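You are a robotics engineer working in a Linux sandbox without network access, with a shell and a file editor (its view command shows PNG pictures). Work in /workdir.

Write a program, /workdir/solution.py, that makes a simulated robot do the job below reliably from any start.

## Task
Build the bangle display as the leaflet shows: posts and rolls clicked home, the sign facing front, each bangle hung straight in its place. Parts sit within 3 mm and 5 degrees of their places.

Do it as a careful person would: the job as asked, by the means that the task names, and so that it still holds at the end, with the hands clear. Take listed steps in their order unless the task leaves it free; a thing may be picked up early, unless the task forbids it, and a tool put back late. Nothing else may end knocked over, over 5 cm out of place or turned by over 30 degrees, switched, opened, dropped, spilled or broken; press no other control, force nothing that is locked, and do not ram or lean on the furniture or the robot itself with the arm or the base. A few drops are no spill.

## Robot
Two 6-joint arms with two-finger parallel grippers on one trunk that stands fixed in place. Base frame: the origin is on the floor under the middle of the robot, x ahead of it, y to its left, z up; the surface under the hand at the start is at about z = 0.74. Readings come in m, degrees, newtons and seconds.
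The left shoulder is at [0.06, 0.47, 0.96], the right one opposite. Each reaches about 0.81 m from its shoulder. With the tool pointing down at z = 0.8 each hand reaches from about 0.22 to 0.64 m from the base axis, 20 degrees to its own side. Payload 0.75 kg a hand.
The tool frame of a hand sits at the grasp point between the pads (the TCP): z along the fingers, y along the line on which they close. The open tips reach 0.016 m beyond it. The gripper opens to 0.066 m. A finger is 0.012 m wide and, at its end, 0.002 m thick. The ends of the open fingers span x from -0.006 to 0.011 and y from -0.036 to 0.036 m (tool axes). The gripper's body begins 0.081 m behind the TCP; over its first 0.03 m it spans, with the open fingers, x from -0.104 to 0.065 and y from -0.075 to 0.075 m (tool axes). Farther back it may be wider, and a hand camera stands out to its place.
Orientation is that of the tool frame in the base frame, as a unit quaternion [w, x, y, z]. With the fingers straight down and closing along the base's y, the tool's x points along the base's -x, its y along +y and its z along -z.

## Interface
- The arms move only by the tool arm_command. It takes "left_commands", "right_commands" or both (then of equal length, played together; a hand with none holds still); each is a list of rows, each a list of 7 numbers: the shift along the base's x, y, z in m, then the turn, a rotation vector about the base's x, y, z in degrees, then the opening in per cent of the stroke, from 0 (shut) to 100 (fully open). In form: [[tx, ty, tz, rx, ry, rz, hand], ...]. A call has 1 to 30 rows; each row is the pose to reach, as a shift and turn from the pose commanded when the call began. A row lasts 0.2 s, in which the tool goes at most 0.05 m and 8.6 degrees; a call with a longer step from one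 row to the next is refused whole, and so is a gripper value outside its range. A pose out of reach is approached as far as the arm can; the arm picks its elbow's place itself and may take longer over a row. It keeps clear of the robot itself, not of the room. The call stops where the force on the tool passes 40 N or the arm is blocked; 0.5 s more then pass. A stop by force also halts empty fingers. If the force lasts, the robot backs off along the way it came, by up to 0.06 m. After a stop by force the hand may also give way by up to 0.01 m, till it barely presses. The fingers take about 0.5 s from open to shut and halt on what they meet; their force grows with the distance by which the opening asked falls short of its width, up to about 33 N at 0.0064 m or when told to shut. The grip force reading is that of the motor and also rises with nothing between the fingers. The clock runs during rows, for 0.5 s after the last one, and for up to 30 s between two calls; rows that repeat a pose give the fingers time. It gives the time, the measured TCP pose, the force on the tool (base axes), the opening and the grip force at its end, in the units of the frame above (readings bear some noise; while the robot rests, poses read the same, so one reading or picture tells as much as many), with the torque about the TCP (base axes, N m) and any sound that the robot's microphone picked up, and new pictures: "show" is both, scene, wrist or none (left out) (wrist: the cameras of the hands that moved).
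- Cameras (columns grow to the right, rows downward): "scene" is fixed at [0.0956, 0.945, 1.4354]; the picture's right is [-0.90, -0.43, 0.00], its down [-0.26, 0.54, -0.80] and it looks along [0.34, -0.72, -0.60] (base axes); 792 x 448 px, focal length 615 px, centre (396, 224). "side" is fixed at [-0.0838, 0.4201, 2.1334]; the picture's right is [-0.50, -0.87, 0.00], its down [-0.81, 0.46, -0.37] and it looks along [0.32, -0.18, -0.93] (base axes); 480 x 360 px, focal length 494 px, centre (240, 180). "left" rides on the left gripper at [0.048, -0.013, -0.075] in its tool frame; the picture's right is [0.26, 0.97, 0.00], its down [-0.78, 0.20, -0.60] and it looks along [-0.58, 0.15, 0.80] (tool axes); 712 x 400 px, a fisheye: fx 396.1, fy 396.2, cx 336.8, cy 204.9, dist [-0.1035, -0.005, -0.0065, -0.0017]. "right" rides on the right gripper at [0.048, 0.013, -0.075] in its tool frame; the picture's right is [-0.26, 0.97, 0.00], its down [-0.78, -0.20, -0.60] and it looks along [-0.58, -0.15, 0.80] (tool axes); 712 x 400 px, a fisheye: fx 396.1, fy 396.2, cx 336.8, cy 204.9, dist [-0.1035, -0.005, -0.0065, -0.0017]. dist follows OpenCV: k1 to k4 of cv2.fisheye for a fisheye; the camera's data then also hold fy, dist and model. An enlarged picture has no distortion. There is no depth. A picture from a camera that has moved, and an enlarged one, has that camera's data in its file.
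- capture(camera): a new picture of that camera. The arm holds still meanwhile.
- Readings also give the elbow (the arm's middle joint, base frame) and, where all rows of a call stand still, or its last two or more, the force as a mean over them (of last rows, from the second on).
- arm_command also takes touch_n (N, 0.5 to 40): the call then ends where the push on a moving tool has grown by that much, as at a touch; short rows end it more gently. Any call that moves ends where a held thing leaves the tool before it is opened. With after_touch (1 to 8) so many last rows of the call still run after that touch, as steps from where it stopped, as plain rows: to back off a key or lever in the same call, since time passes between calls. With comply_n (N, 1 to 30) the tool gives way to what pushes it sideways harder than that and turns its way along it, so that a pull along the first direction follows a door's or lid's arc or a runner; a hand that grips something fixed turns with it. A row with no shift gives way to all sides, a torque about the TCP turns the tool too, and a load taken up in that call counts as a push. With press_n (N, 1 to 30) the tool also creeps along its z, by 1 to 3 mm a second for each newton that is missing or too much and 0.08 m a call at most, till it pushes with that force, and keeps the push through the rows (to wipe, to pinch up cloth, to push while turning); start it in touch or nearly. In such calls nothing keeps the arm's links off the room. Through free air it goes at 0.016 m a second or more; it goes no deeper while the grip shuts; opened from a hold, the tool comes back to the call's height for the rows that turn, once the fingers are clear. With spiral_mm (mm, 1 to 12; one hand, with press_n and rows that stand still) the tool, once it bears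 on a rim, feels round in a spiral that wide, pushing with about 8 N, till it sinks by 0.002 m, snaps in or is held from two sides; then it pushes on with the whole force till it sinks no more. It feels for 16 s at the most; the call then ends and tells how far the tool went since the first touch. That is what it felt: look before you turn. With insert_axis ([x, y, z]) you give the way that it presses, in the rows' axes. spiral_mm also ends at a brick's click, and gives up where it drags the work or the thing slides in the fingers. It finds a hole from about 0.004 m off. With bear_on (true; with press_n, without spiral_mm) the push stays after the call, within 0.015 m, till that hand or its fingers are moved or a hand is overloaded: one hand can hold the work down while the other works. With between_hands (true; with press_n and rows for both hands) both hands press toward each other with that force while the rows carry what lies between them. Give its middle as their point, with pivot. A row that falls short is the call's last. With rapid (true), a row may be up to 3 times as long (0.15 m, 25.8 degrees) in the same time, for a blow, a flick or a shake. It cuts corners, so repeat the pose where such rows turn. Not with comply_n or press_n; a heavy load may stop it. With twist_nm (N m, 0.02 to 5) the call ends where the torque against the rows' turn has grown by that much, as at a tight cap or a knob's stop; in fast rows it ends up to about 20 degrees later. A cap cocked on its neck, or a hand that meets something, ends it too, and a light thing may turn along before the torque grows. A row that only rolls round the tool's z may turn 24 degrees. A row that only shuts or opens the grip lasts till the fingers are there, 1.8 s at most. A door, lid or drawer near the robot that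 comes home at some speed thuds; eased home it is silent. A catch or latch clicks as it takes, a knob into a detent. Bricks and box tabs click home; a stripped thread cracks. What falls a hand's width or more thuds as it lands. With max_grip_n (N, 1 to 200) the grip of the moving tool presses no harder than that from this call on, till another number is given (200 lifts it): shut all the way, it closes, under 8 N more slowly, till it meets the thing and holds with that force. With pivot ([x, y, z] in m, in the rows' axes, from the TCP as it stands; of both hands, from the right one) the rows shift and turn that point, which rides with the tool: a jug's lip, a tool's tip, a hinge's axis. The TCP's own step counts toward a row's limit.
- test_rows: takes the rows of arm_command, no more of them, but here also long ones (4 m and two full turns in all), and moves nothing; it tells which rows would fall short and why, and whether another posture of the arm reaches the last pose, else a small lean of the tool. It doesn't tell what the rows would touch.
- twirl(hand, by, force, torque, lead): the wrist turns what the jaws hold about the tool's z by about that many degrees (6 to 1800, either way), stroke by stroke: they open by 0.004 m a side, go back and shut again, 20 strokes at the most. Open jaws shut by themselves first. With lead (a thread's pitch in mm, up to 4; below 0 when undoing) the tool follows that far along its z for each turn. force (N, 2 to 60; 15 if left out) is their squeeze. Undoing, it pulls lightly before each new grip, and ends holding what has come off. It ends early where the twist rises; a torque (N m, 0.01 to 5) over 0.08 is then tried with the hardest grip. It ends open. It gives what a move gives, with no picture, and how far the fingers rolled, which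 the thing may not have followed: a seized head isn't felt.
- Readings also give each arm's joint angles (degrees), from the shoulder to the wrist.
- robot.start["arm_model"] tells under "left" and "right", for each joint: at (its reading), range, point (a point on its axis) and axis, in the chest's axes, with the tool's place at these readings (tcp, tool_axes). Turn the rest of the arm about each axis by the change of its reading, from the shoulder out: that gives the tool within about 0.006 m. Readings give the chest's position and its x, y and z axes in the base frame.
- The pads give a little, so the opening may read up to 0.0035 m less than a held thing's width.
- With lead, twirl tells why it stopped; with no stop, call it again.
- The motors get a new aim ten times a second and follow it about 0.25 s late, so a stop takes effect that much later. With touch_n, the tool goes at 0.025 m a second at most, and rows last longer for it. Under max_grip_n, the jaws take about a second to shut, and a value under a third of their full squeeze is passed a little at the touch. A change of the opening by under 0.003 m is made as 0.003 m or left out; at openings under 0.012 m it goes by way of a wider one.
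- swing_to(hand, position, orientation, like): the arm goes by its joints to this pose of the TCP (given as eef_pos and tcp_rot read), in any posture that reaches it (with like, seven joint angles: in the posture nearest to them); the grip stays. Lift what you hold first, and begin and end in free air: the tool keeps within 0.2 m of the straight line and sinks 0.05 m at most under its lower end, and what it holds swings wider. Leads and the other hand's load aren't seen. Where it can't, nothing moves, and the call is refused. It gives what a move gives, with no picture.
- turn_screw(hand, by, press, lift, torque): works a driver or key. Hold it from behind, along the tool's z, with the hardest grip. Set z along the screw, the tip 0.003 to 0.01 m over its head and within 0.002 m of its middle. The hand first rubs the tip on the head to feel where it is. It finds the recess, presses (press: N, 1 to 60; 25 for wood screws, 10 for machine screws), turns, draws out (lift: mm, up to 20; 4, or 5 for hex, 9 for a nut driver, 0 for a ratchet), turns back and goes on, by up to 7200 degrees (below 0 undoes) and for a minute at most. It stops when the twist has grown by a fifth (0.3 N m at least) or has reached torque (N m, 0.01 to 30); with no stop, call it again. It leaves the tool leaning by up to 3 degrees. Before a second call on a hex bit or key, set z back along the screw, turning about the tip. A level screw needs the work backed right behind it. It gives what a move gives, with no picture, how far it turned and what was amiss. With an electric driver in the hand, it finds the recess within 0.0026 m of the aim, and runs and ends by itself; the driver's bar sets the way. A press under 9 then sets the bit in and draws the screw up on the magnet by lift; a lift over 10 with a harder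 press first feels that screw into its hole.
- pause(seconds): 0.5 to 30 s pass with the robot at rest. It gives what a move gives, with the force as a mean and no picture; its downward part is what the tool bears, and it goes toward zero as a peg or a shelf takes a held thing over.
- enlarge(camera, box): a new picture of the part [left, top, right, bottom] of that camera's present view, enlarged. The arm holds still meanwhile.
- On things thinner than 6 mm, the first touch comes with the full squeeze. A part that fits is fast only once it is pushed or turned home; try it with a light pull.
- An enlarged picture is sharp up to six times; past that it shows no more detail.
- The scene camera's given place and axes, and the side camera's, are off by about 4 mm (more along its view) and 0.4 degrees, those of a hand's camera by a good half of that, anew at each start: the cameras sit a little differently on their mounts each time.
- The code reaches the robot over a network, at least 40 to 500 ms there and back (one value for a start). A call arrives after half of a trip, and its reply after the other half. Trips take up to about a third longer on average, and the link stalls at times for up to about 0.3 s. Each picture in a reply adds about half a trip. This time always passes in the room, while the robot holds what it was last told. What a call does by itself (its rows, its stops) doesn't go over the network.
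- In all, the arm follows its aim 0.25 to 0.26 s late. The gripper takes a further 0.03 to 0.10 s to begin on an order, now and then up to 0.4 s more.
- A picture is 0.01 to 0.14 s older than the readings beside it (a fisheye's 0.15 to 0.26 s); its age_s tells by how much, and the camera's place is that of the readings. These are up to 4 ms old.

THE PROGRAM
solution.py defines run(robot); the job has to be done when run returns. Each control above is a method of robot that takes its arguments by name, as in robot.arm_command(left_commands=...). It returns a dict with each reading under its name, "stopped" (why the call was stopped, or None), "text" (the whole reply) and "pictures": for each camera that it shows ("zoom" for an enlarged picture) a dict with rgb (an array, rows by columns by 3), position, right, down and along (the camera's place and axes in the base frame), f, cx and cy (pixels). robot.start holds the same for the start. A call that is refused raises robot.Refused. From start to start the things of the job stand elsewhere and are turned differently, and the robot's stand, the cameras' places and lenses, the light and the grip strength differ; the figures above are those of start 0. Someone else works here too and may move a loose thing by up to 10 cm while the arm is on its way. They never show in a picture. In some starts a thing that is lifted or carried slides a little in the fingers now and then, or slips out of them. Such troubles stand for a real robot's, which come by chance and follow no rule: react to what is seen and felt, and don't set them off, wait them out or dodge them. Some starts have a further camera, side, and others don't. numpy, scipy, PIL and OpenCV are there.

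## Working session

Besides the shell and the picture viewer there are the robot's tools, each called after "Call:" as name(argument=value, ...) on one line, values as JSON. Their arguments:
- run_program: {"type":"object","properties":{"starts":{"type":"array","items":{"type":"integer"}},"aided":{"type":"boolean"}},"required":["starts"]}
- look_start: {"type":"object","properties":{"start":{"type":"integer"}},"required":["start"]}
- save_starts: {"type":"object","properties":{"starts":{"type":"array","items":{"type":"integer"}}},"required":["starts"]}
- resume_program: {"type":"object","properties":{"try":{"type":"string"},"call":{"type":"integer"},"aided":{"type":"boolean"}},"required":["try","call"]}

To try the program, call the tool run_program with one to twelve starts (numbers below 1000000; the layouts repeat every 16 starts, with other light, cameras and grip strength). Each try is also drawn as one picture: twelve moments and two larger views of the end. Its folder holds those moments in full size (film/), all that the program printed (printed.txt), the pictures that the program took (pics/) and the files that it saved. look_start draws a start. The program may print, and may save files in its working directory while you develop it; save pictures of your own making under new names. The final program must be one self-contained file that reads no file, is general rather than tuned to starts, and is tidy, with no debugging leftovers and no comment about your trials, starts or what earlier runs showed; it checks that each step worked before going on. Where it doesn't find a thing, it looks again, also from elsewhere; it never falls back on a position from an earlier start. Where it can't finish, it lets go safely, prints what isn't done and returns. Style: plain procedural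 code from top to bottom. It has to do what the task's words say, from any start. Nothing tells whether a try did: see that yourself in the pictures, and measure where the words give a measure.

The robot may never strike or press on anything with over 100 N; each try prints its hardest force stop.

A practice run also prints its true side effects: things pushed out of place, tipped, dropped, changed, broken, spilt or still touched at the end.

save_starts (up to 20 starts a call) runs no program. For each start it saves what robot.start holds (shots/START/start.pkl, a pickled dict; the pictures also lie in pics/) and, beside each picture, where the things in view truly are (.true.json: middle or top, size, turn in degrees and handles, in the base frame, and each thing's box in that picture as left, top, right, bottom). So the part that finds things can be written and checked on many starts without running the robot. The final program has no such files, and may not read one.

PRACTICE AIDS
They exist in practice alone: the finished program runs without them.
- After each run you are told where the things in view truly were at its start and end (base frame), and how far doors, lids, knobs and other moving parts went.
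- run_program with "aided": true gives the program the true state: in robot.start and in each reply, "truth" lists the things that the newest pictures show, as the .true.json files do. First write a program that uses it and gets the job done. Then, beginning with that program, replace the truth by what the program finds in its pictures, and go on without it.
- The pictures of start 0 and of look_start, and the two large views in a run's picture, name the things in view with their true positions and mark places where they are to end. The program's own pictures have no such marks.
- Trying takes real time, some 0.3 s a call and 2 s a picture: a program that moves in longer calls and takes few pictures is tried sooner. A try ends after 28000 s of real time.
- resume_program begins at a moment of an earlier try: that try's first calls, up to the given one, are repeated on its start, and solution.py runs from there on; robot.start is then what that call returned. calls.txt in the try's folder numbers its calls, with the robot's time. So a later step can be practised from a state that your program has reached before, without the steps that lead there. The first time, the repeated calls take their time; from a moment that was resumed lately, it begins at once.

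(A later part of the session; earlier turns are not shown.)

View /tmp/m0.png

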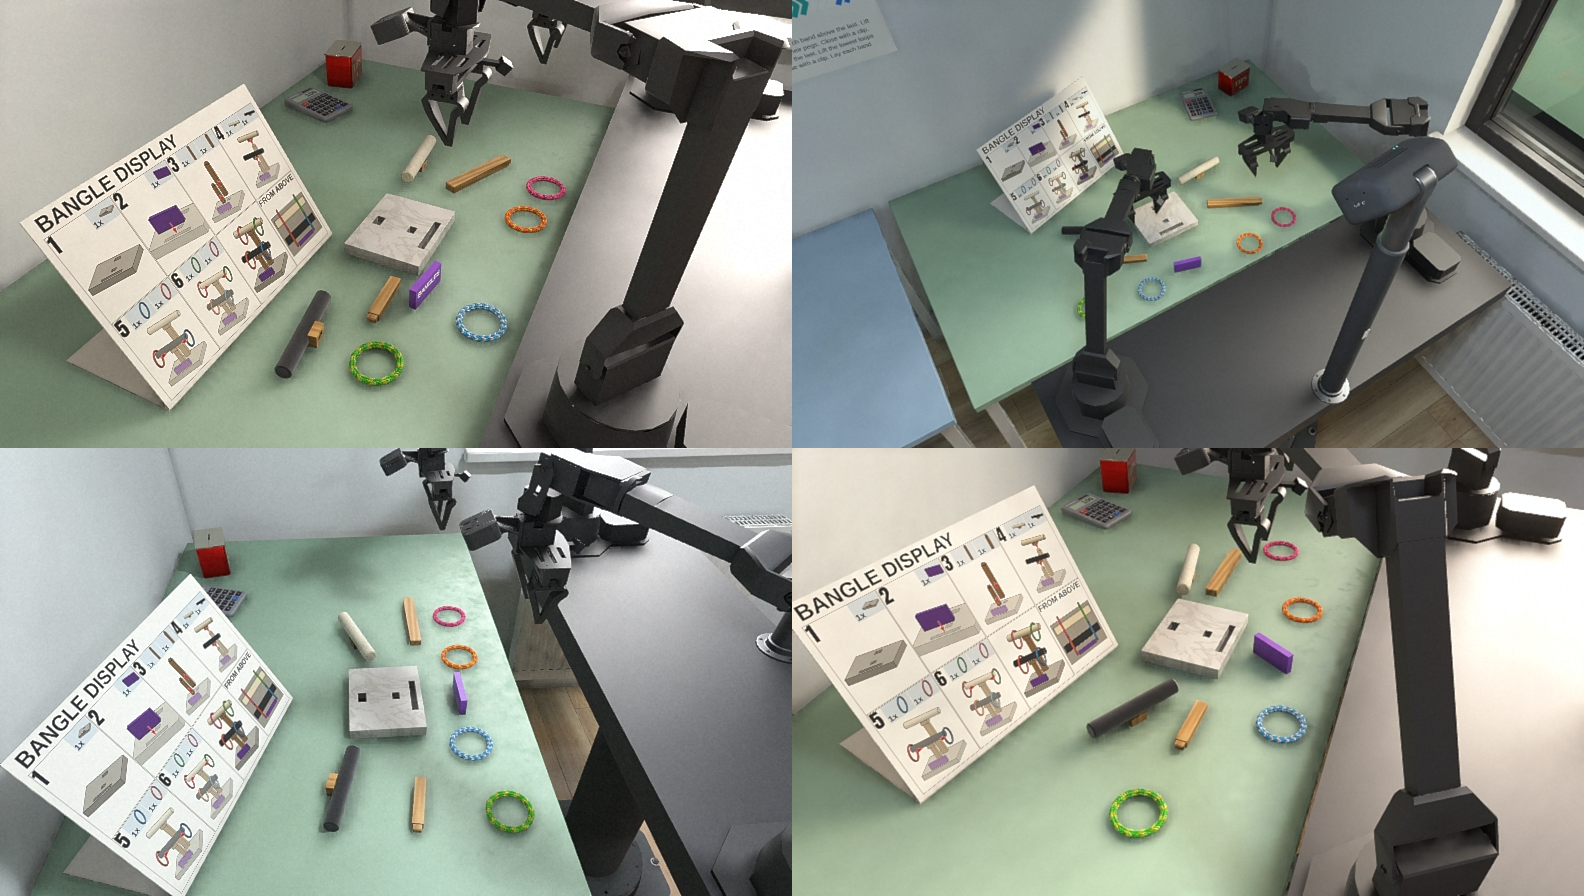

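View /tmp/m1.png

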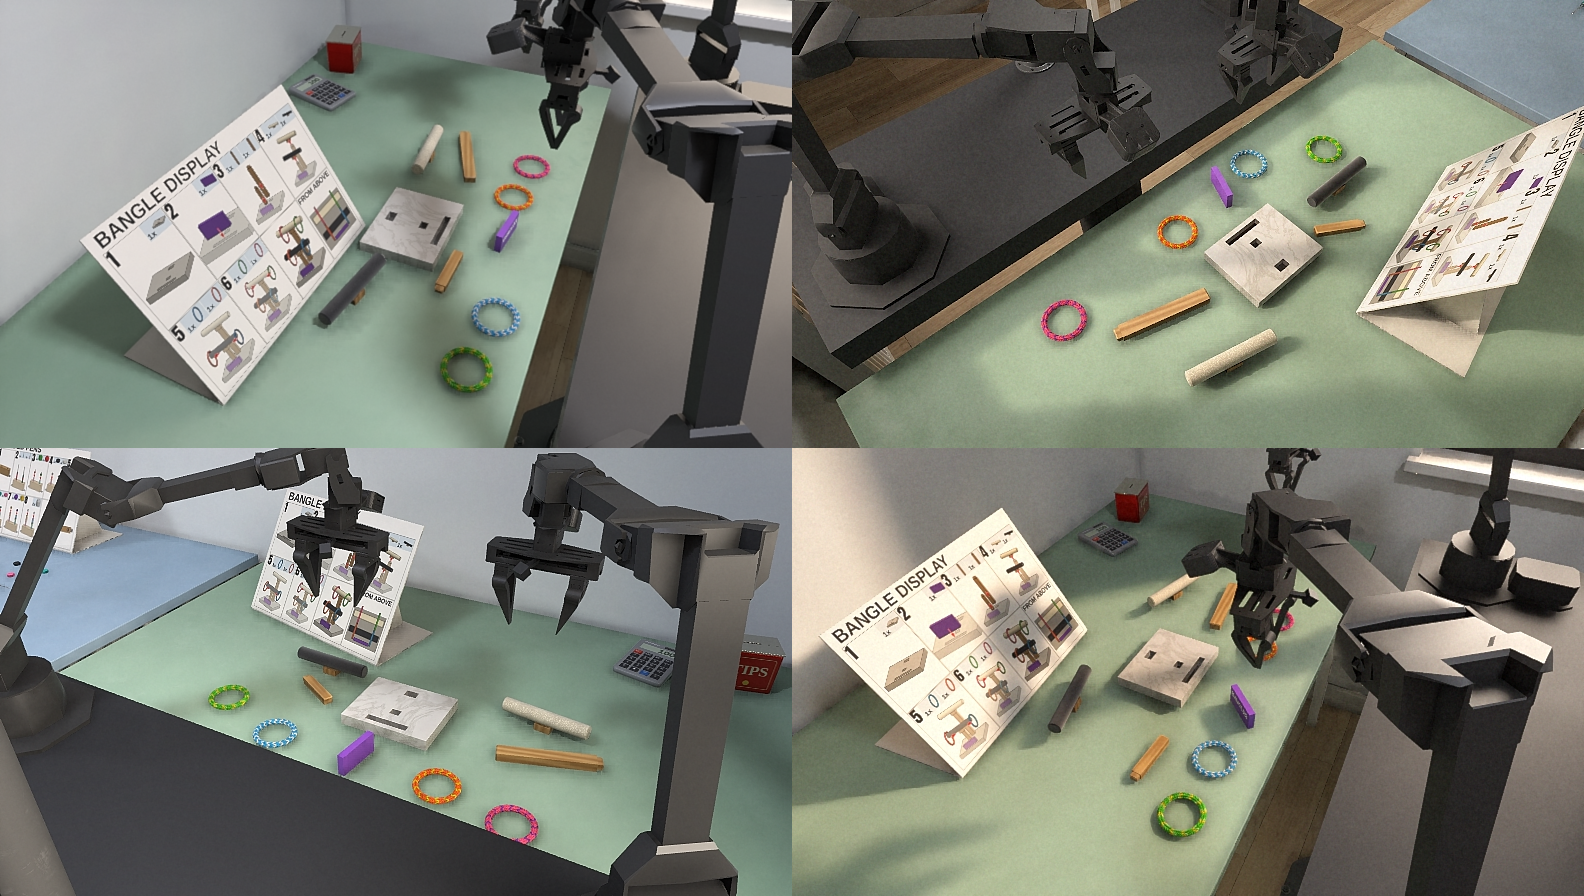

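View /tmp/m2.png

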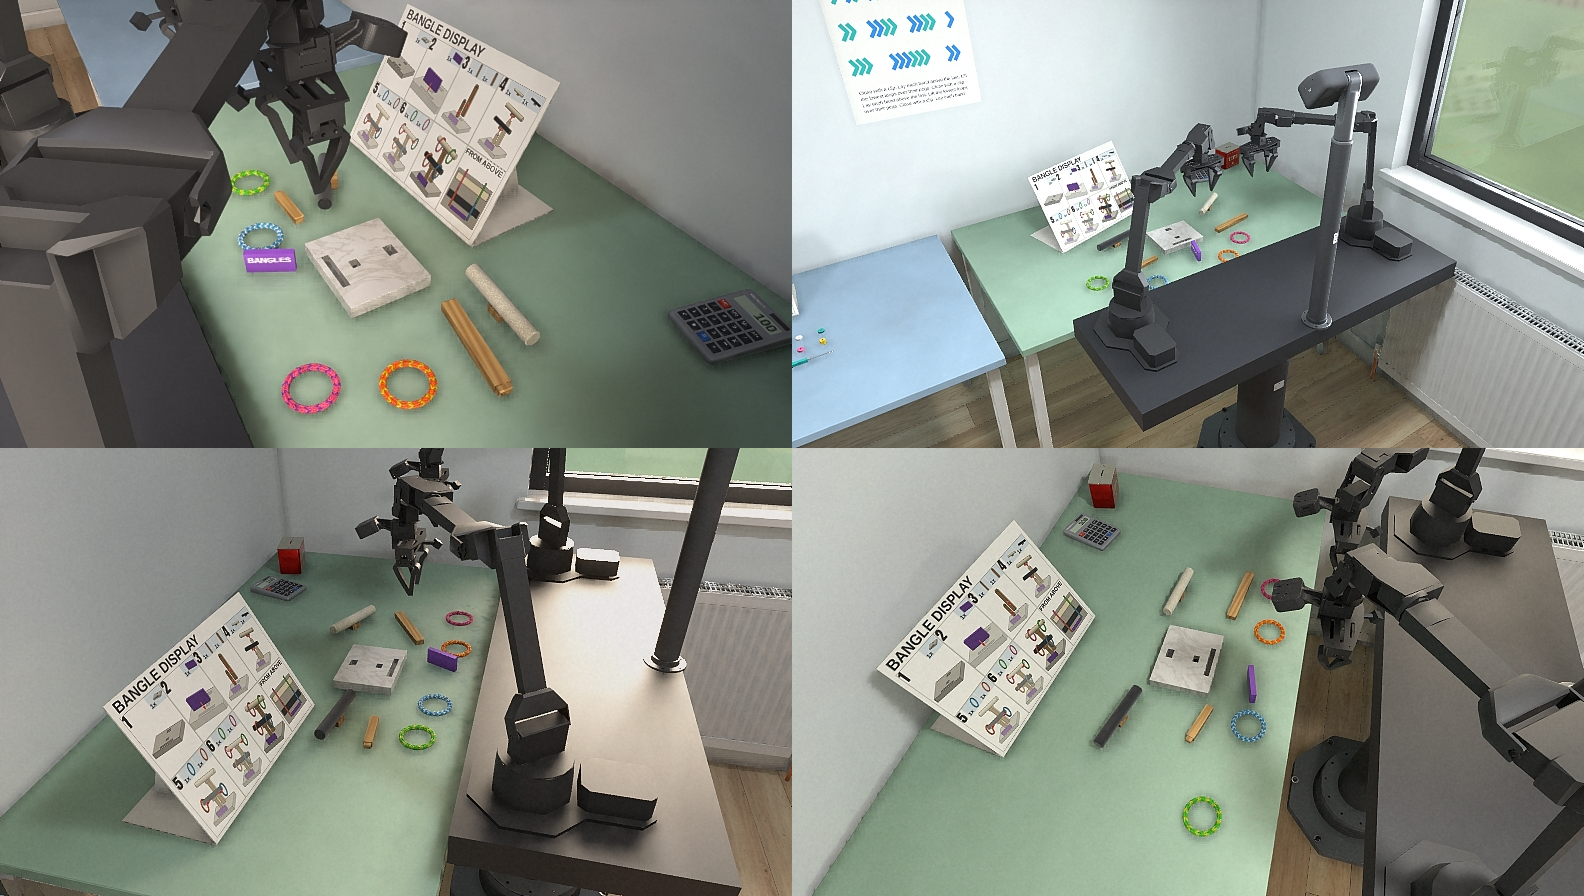

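View /tmp/m3.png

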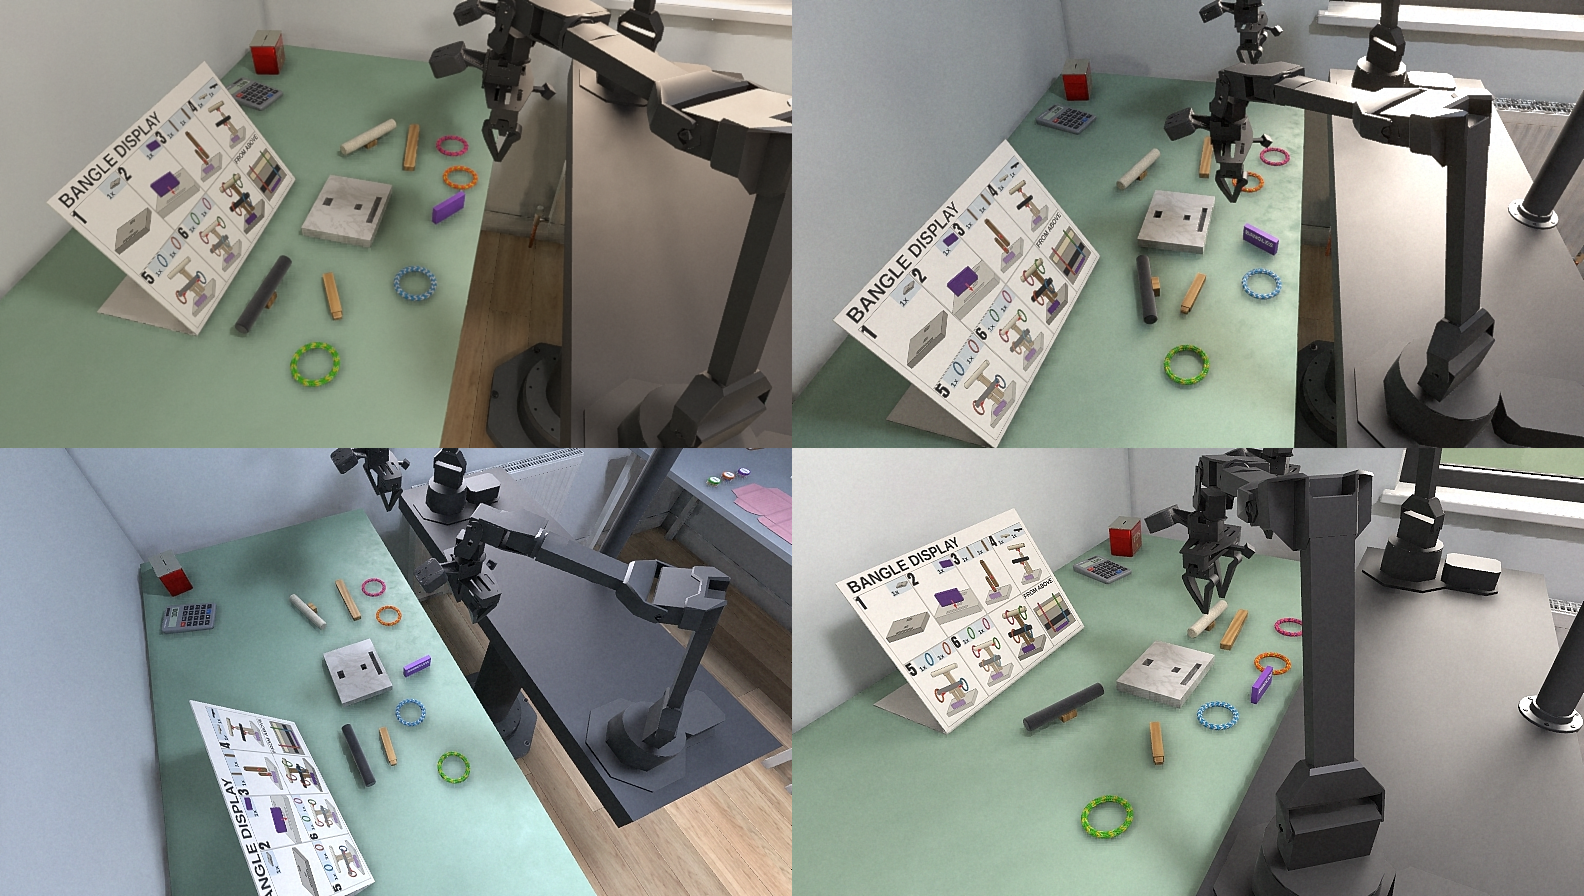

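```bash
cd /workdir; cat > solution.py <<'E'
def run(robot):
    print([m for m in dir(robot) if not m.startswith('_')])
    print(robot.start.get('truth'))
    for box in [[10,75,340,260],[10,225,340,420],[130,90,290,260],[200,180,340,330],[100,240,260,400],[335,185,465,285],[265,270,410,390],[390,125,520,200],[400,250,520,350]]:
        r=robot.enlarge(camera='scene',box=box)
        z=r['pictures']['zoom']
        print({k:(v if k!='rgb' else v.shape) for k,v in z.items()})
    print(r['text'])
    r=robot.enlarge(camera='left',box=[200,200,340,330])
    z=r['pictures']['zoom']
    print({k:(v if k!='rgb' else v.shape) for k,v in z.items()})
E
```

```text
(no output)
```

Call:
run_program(starts=[0], aided=true)

```text
start 0: the program ran to its end; ended at 4 s after 10 calls; force stops 0; side effects: none; picture: runs/002_start0/film.png
truly, at the start (base frame, m): orange bangle middle [0.265, 0.007, 0.745], turned 99.0 degrees; blue bangle middle [0.255, 0.292, 0.745], turned -97.0 degrees; pink bangle middle [0.258, -0.113, 0.745], turned -111.0 degrees; green bangle middle [0.365, 0.432, 0.745], turned -5.0 degrees; name sign middle [0.359, 0.268, 0.76], turned -97.0 degrees; short post middle [0.41, 0.314, 0.747], turned -178.0 degrees; black roll middle [0.478, 0.43, 0.753], turned 100.0 degrees; tall post middle [0.394, -0.105, 0.748], turned -25.0 degrees; cream roll middle [0.52, -0.08, 0.759], turned -85.0 degrees; marble plinth middle [0.455, 0.15, 0.752], turned -90.0 degrees; leaflet middle [0.669, 0.408, 0.873], turned -91.0 degrees
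truly, at the end (base frame, m): orange bangle middle [0.265, 0.007, 0.745], turned 99.0 degrees; blue bangle middle [0.255, 0.292, 0.745], turned -97.0 degrees; pink bangle middle [0.258, -0.113, 0.745], turned -111.0 degrees; green bangle middle [0.365, 0.432, 0.745], turned -5.0 degrees; name sign middle [0.359, 0.268, 0.76], turned -97.0 degrees; short post middle [0.41, 0.314, 0.747], turned -178.0 degrees; black roll middle [0.478, 0.43, 0.753], turned 100.0 degrees; tall post middle [0.394, -0.105, 0.748], turned -25.0 degrees; cream roll middle [0.52, -0.08, 0.759], turned -85.0 degrees; marble plinth middle [0.455, 0.15, 0.752], turned -90.0 degrees; leaflet middle [0.669, 0.408, 0.873], turned -91.0 degrees
6,  0.5407, -0.8014]), 'along': array([ 0.3425, -0.7246, -0.5981]), 'f': 1477.0, 'cx': 926.4, 'cy': 359.6, 'age_s': 0.014, 'rgb': (448, 792, 3)}
{'position': array([0.0956, 0.945 , 1.4354]), 'right': array([-0.9041, -0.4273,  0.    ]), 'down': array([-0.2556,  0.5407, -0.8014]), 'along': array([ 0.3425, -0.7246, -0.5981]), 'f': 1413.9, 'cx': 903.7, 'cy': -2.3, 'age_s': 0.015, 'rgb': (448, 792, 3)}
{'position': array([0.0956, 0.945 , 1.4354]), 'right': array([-0.9041, -0.4273,  0.    ]), 'down': array([-0.2556,  0.5407, -0.8014]), 'along': array([ 0.3425, -0.7246, -0.5981]), 'f': 1621.9, 'cx': 886.2, 'cy': 353.1, 'age_s': 0.02, 'rgb': (448, 792, 3)}
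{'position': array([0.0956, 0.945 , 1.4354]), 'right': array([-0.9041, -0.4273,  0.    ]), 'down': array([-0.2556,  0.5407, -0.8014]), 'along': array([ 0.3425, -0.7246, -0.5981]), 'f': 1838.1, 'cx': 772.3, 'cy': 131.4, 'age_s': 0.038, 'rgb': (448, 792, 3)}
{'position': array([0.0956, 0.945 , 1.4354]), 'right': array([-0.9041, -0.4273,  0.    ]), 'down': array([-0.2556,  0.5407, -0.8014]), 'along': array([ 0.3425, -0.7246, -0.5981]), 'f': 1723.2, 'cx': 1000.8, 'cy': -44.8, 'age_s': 0.023, 'rgb': (448, 792, 3)}
{'position': array([0.0956, 0.945 , 1.4354]), 'right': array([-0.9041, -0.4273,  0.    ]), 'down': array([-0.2556,  0.5407, -0.8014]), 'along': array([ 0.3425, -0.7246, -0.5981]), 'f': 2757.1, 'cx': 378.1, 'cy': 174.7, 'age_s': 0.028, 'rgb': (448, 792, 3)}
{'position': array([0.0956, 0.945 , 1.4354]), 'right': array([-0.9041, -0.4273,  0.    ]), 'down': array([-0.2556,  0.5407, -0.8014]), 'along': array([ 0.3425, -0.7246, -0.5981]), 'f': 2297.6, 'cx': 614.4, 'cy': -171.7, 'age_s': 0.023, 'rgb': (448, 792, 3)}
{'position': array([0.0956, 0.945 , 1.4354]), 'right': array([-0.9041, -0.4273,  0.    ]), 'down': array([-0.2556,  0.5407, -0.8014]), 'along': array([ 0.3425, -0.7246, -0.5981]), 'f': 3676.2, 'cx': 43.6, 'cy': 591.4, 'age_s': 0.031, 'rgb': (448, 792, 3)}
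{'position': array([0.0956, 0.945 , 1.4354]), 'right': array([-0.9041, -0.4273,  0.    ]), 'down': array([-0.2556,  0.5407, -0.8014]), 'along': array([ 0.3425, -0.7246, -0.5981]), 'f': 2757.1, 'cx': 109.3, 'cy': -116.5, 'age_s': 0.022, 'rgb': (448, 792, 3)}
4.48 times; it has an f, cx and cy of its own
{'position': array([0.2847, 0.2426, 1.1274]), 'right': array([-0.2525,  0.9675,  0.0153]), 'down': array([0.7855, 0.1958, 0.5871]), 'along': array([ 0.565 ,  0.1602, -0.8093]), 'f': 1815.1, 'cx': 696.4, 'cy': 49.3, 'age_s': 0.229, 'rgb': (712, 712, 3)}
```

```bash
cd /workdir; ls -R runs/002_start0; head -c 1500 runs/002_start0/printed.txt; cat runs/002_start0/calls.txt; python3 -c "
import glob,numpy as np
from PIL import Image
fs=sorted(glob.glob('runs/002_start0/pics/*zoom*.png'))
ims=[np.array(Image.open(f).convert('RGB')) for f in fs]
Image.fromarray(np.vstack([np.hstack(ims[2:4]),np.hstack([ims[4],ims[5]])])).save('/tmp/a.png')
Image.fromarray(np.vstack([np.hstack(ims[6:8]),np.hstack([ims[8],ims[0]])])).save('/tmp/b.png')
"
```

```text
runs/002_start0:
calls.txt
film
film.png
pics
printed.txt
solution.py

runs/002_start0/film:
00_0s.png
01_0s.png
02_0s.png
03_0s.png
04_0s.png
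05_0s.png
06_4s.png
07_4s.png
08_4s.png
09_4s.png
10_4s.png
11_4s.png

runs/002_start0/pics:
000_left.json
000_left.png
000_right.json
000_right.png
000_scene.json
000_scene.png
000_side.json
000_side.png
001_zoom.json
001_zoom.png
002_zoom.json
002_zoom.png
003_zoom.json
003_zoom.png
004_zoom.json
004_zoom.png
005_zoom.json
005_zoom.png
006_zoom.json
006_zoom.png
007_zoom.json
007_zoom.png
008_zoom.json
008_zoom.png
009_zoom.json
009_zoom.png
010_zoom.json
010_zoom.png
['Refused', 'start']
[{'name': 'orange bangle', 'centre': [0.265, 0.007, 0.745], 'size': [0.078, 0.078, 0.01], 'yaw': 99.0, 'tilt': 0, 'foot_top_z': [0.74, 0.75]}, {'name': 'blue bangle', 'centre': [0.255, 0.292, 0.745], 'size': [0.078, 0.078, 0.01], 'yaw': -97.0, 'tilt': 0, 'foot_top_z': [0.74, 0.75]}, {'name': 'pink bangle', 'centre': [0.258, -0.113, 0.745], 'size': [0.078, 0.078, 0.01], 'yaw': -111.0, 'tilt': 0, 'foot_top_z': [0.74, 0.75]}, {'name': 'green bangle', 'centre': [0.365, 0.432, 0.745], 'size': [0.078, 0.078, 0.01], 'yaw': -5.0, 'tilt': 0, 'foot_top_z': [0.74, 0.75]}, {'name': 'name sign', 'centre': [0.359, 0.268, 0.76], 'size': [0.08, 0.012, 0.04], 'yaw': -97.0, 'tilt': 0, 'foot_top_z': [0.74, 0.78]}, {'name': 'short post', 'centre': [0.41, 0.314, 0.747], 'size': [0.018, 0.014, 0.1], 'yaw': -178.0, 'tilt': 90, 'foot_top_z': [0.74, 0.754]}, {'name': 'black roll', 'centre': [0.478, 0.43, 0.753], 'size': [0.16, 0.026, 0.038], 'yaw': 100.0, 'tilt': 88, 'foot_top_z': [0.739, 0.766]}, {'name': 'tall post', 'centre': [0.394, -0.105, 0.748], 'size': [0.024, 0.016, 0.175], 'yaw': -25.0, 'tilt': 90, 'foot_top_z': [0.74, 0.756]}, {'name': 'cream roll', 'centre': [0.52, -0.08, 0.759], 'size': [0.16, 0.026, 0.038], 'yaw': -85.0, 'tilt': 0, 'foot_top_z': [0.74, 0.778]}, {'name': 'marble plinth', 'centre':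 [0.455, 0.15, 0.752], 'size': [0.17, 0.14, 0.024], 'yaw': -90.0, 'tilt': 0, 'foot_top_z': [0.74, 0.764]}, {'name': 'leaflet', 'centre': [0.669, 0.408, 0.873], 'size': [0.421 0.1 s enlarge
2 0.5 s enlarge
3 0.9 s enlarge
4 1.4 s enlarge
5 1.7 s enlarge
6 2.1 s enlarge
7 2.4 s enlarge
8 2.8 s enlarge
9 3.2 s enlarge
10 3.5 s enlarge
```

View /tmp/a.png

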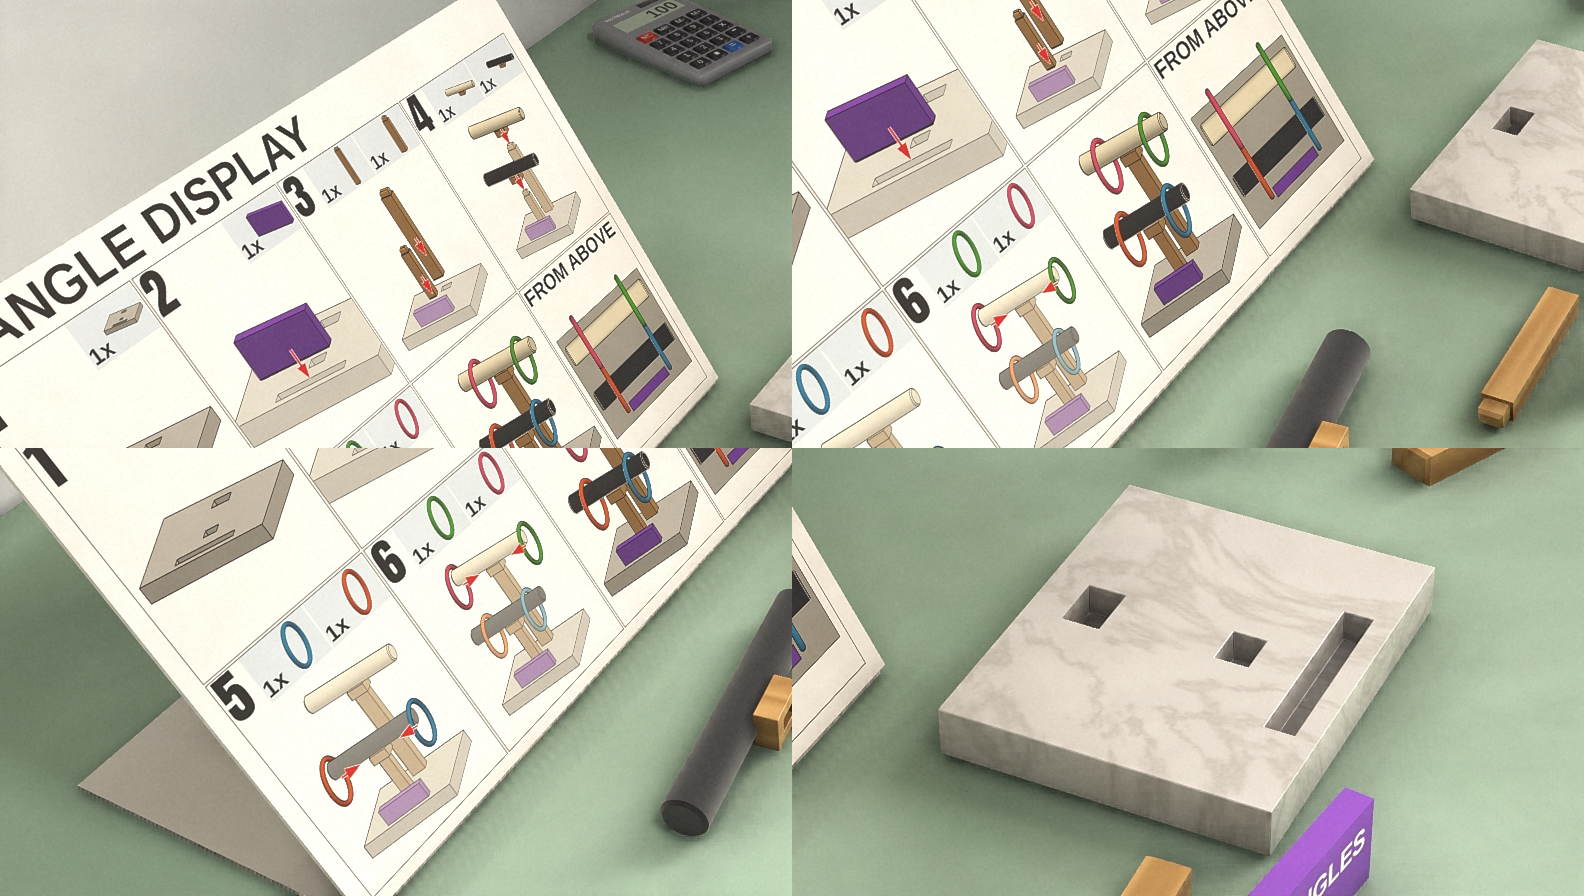

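View /tmp/b.png

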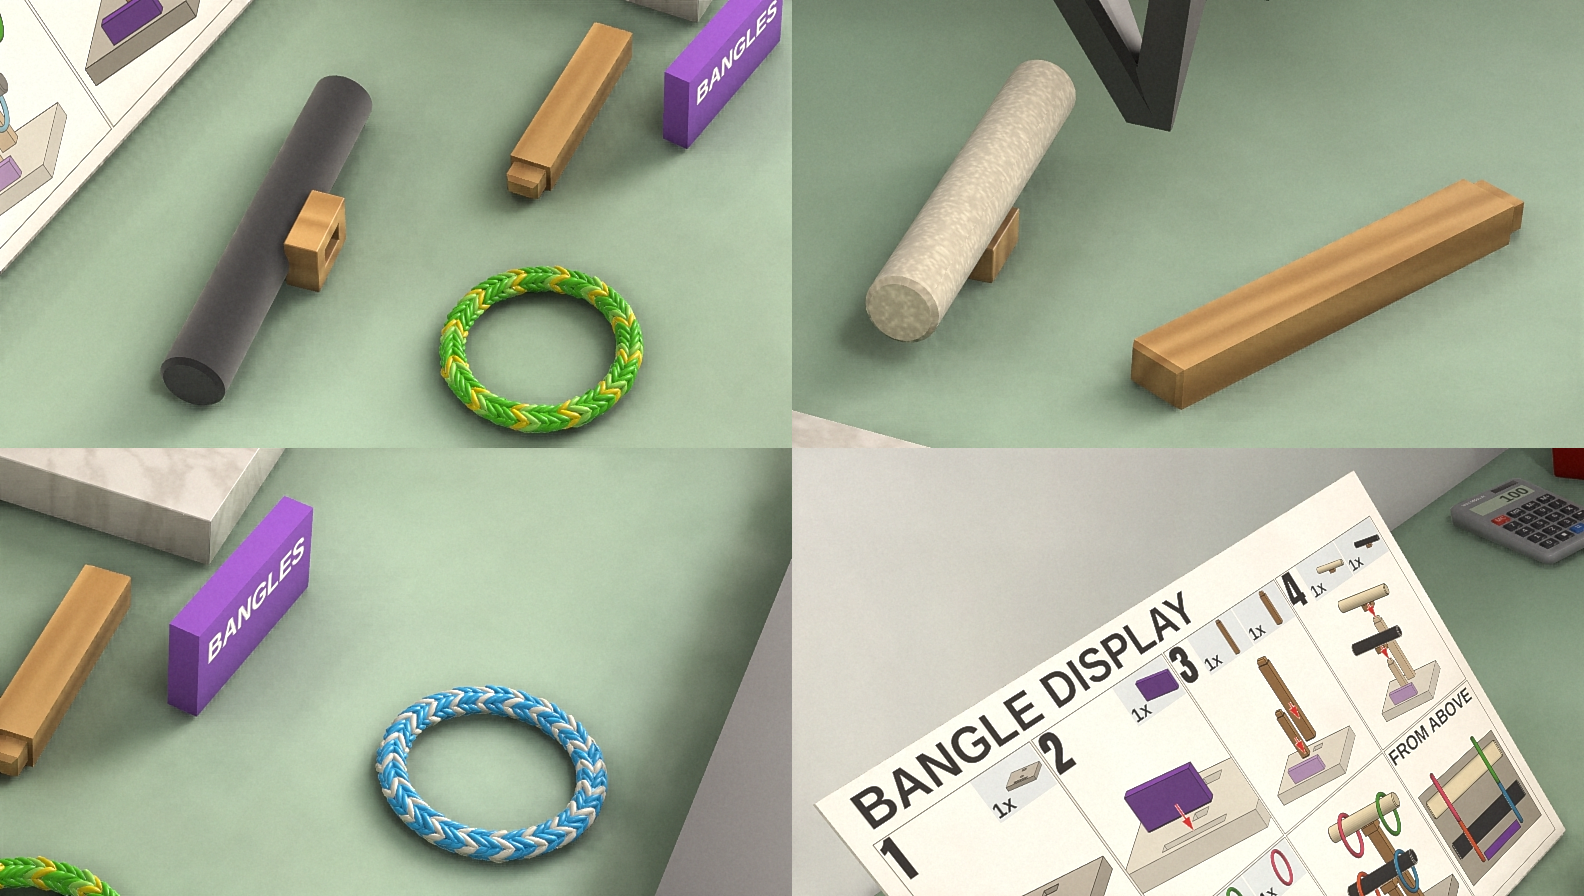

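View /workdir/runs/002_start0/film.png

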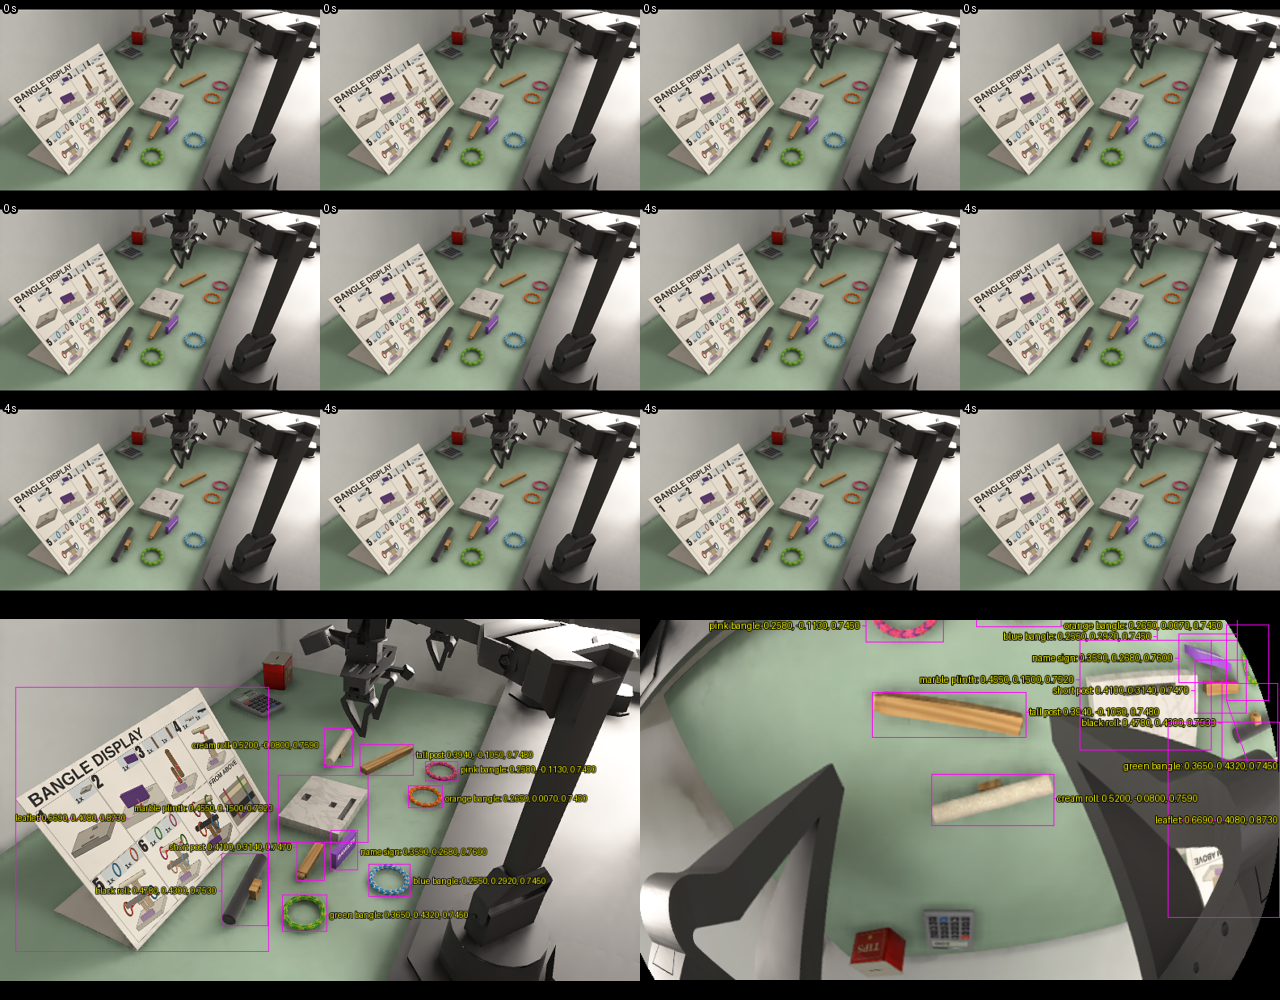

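```bash
cd /workdir; cat > solution.py <<'E'
import numpy as np
def run(robot):
    T={t['name']:t for t in robot.start['truth']}
    c=robot.start['pictures']['scene']
    P=np.array(T['marble plinth']['centre'])
    def pr(p):
        d=p-c['position']; z=d@c['along']
        return np.array([c['cx']+c['f']*(d@c['right'])/z,c['cy']+c['f']*(d@c['down'])/z]),z
    for off,h in [((0.18,0.28,0.06),0.17),((0.17,0.16,0.06),0.10)]:
        u,z=pr(P+off); r=c['f']*h/z
        box=[max(0,u[0]-r*1.4),max(0,u[1]-r),min(792,u[0]+r*1.4),min(448,u[1]+r)]
        robot.enlarge(camera='scene',box=[int(b) for b in box])
E
```

```text
(no output)
```

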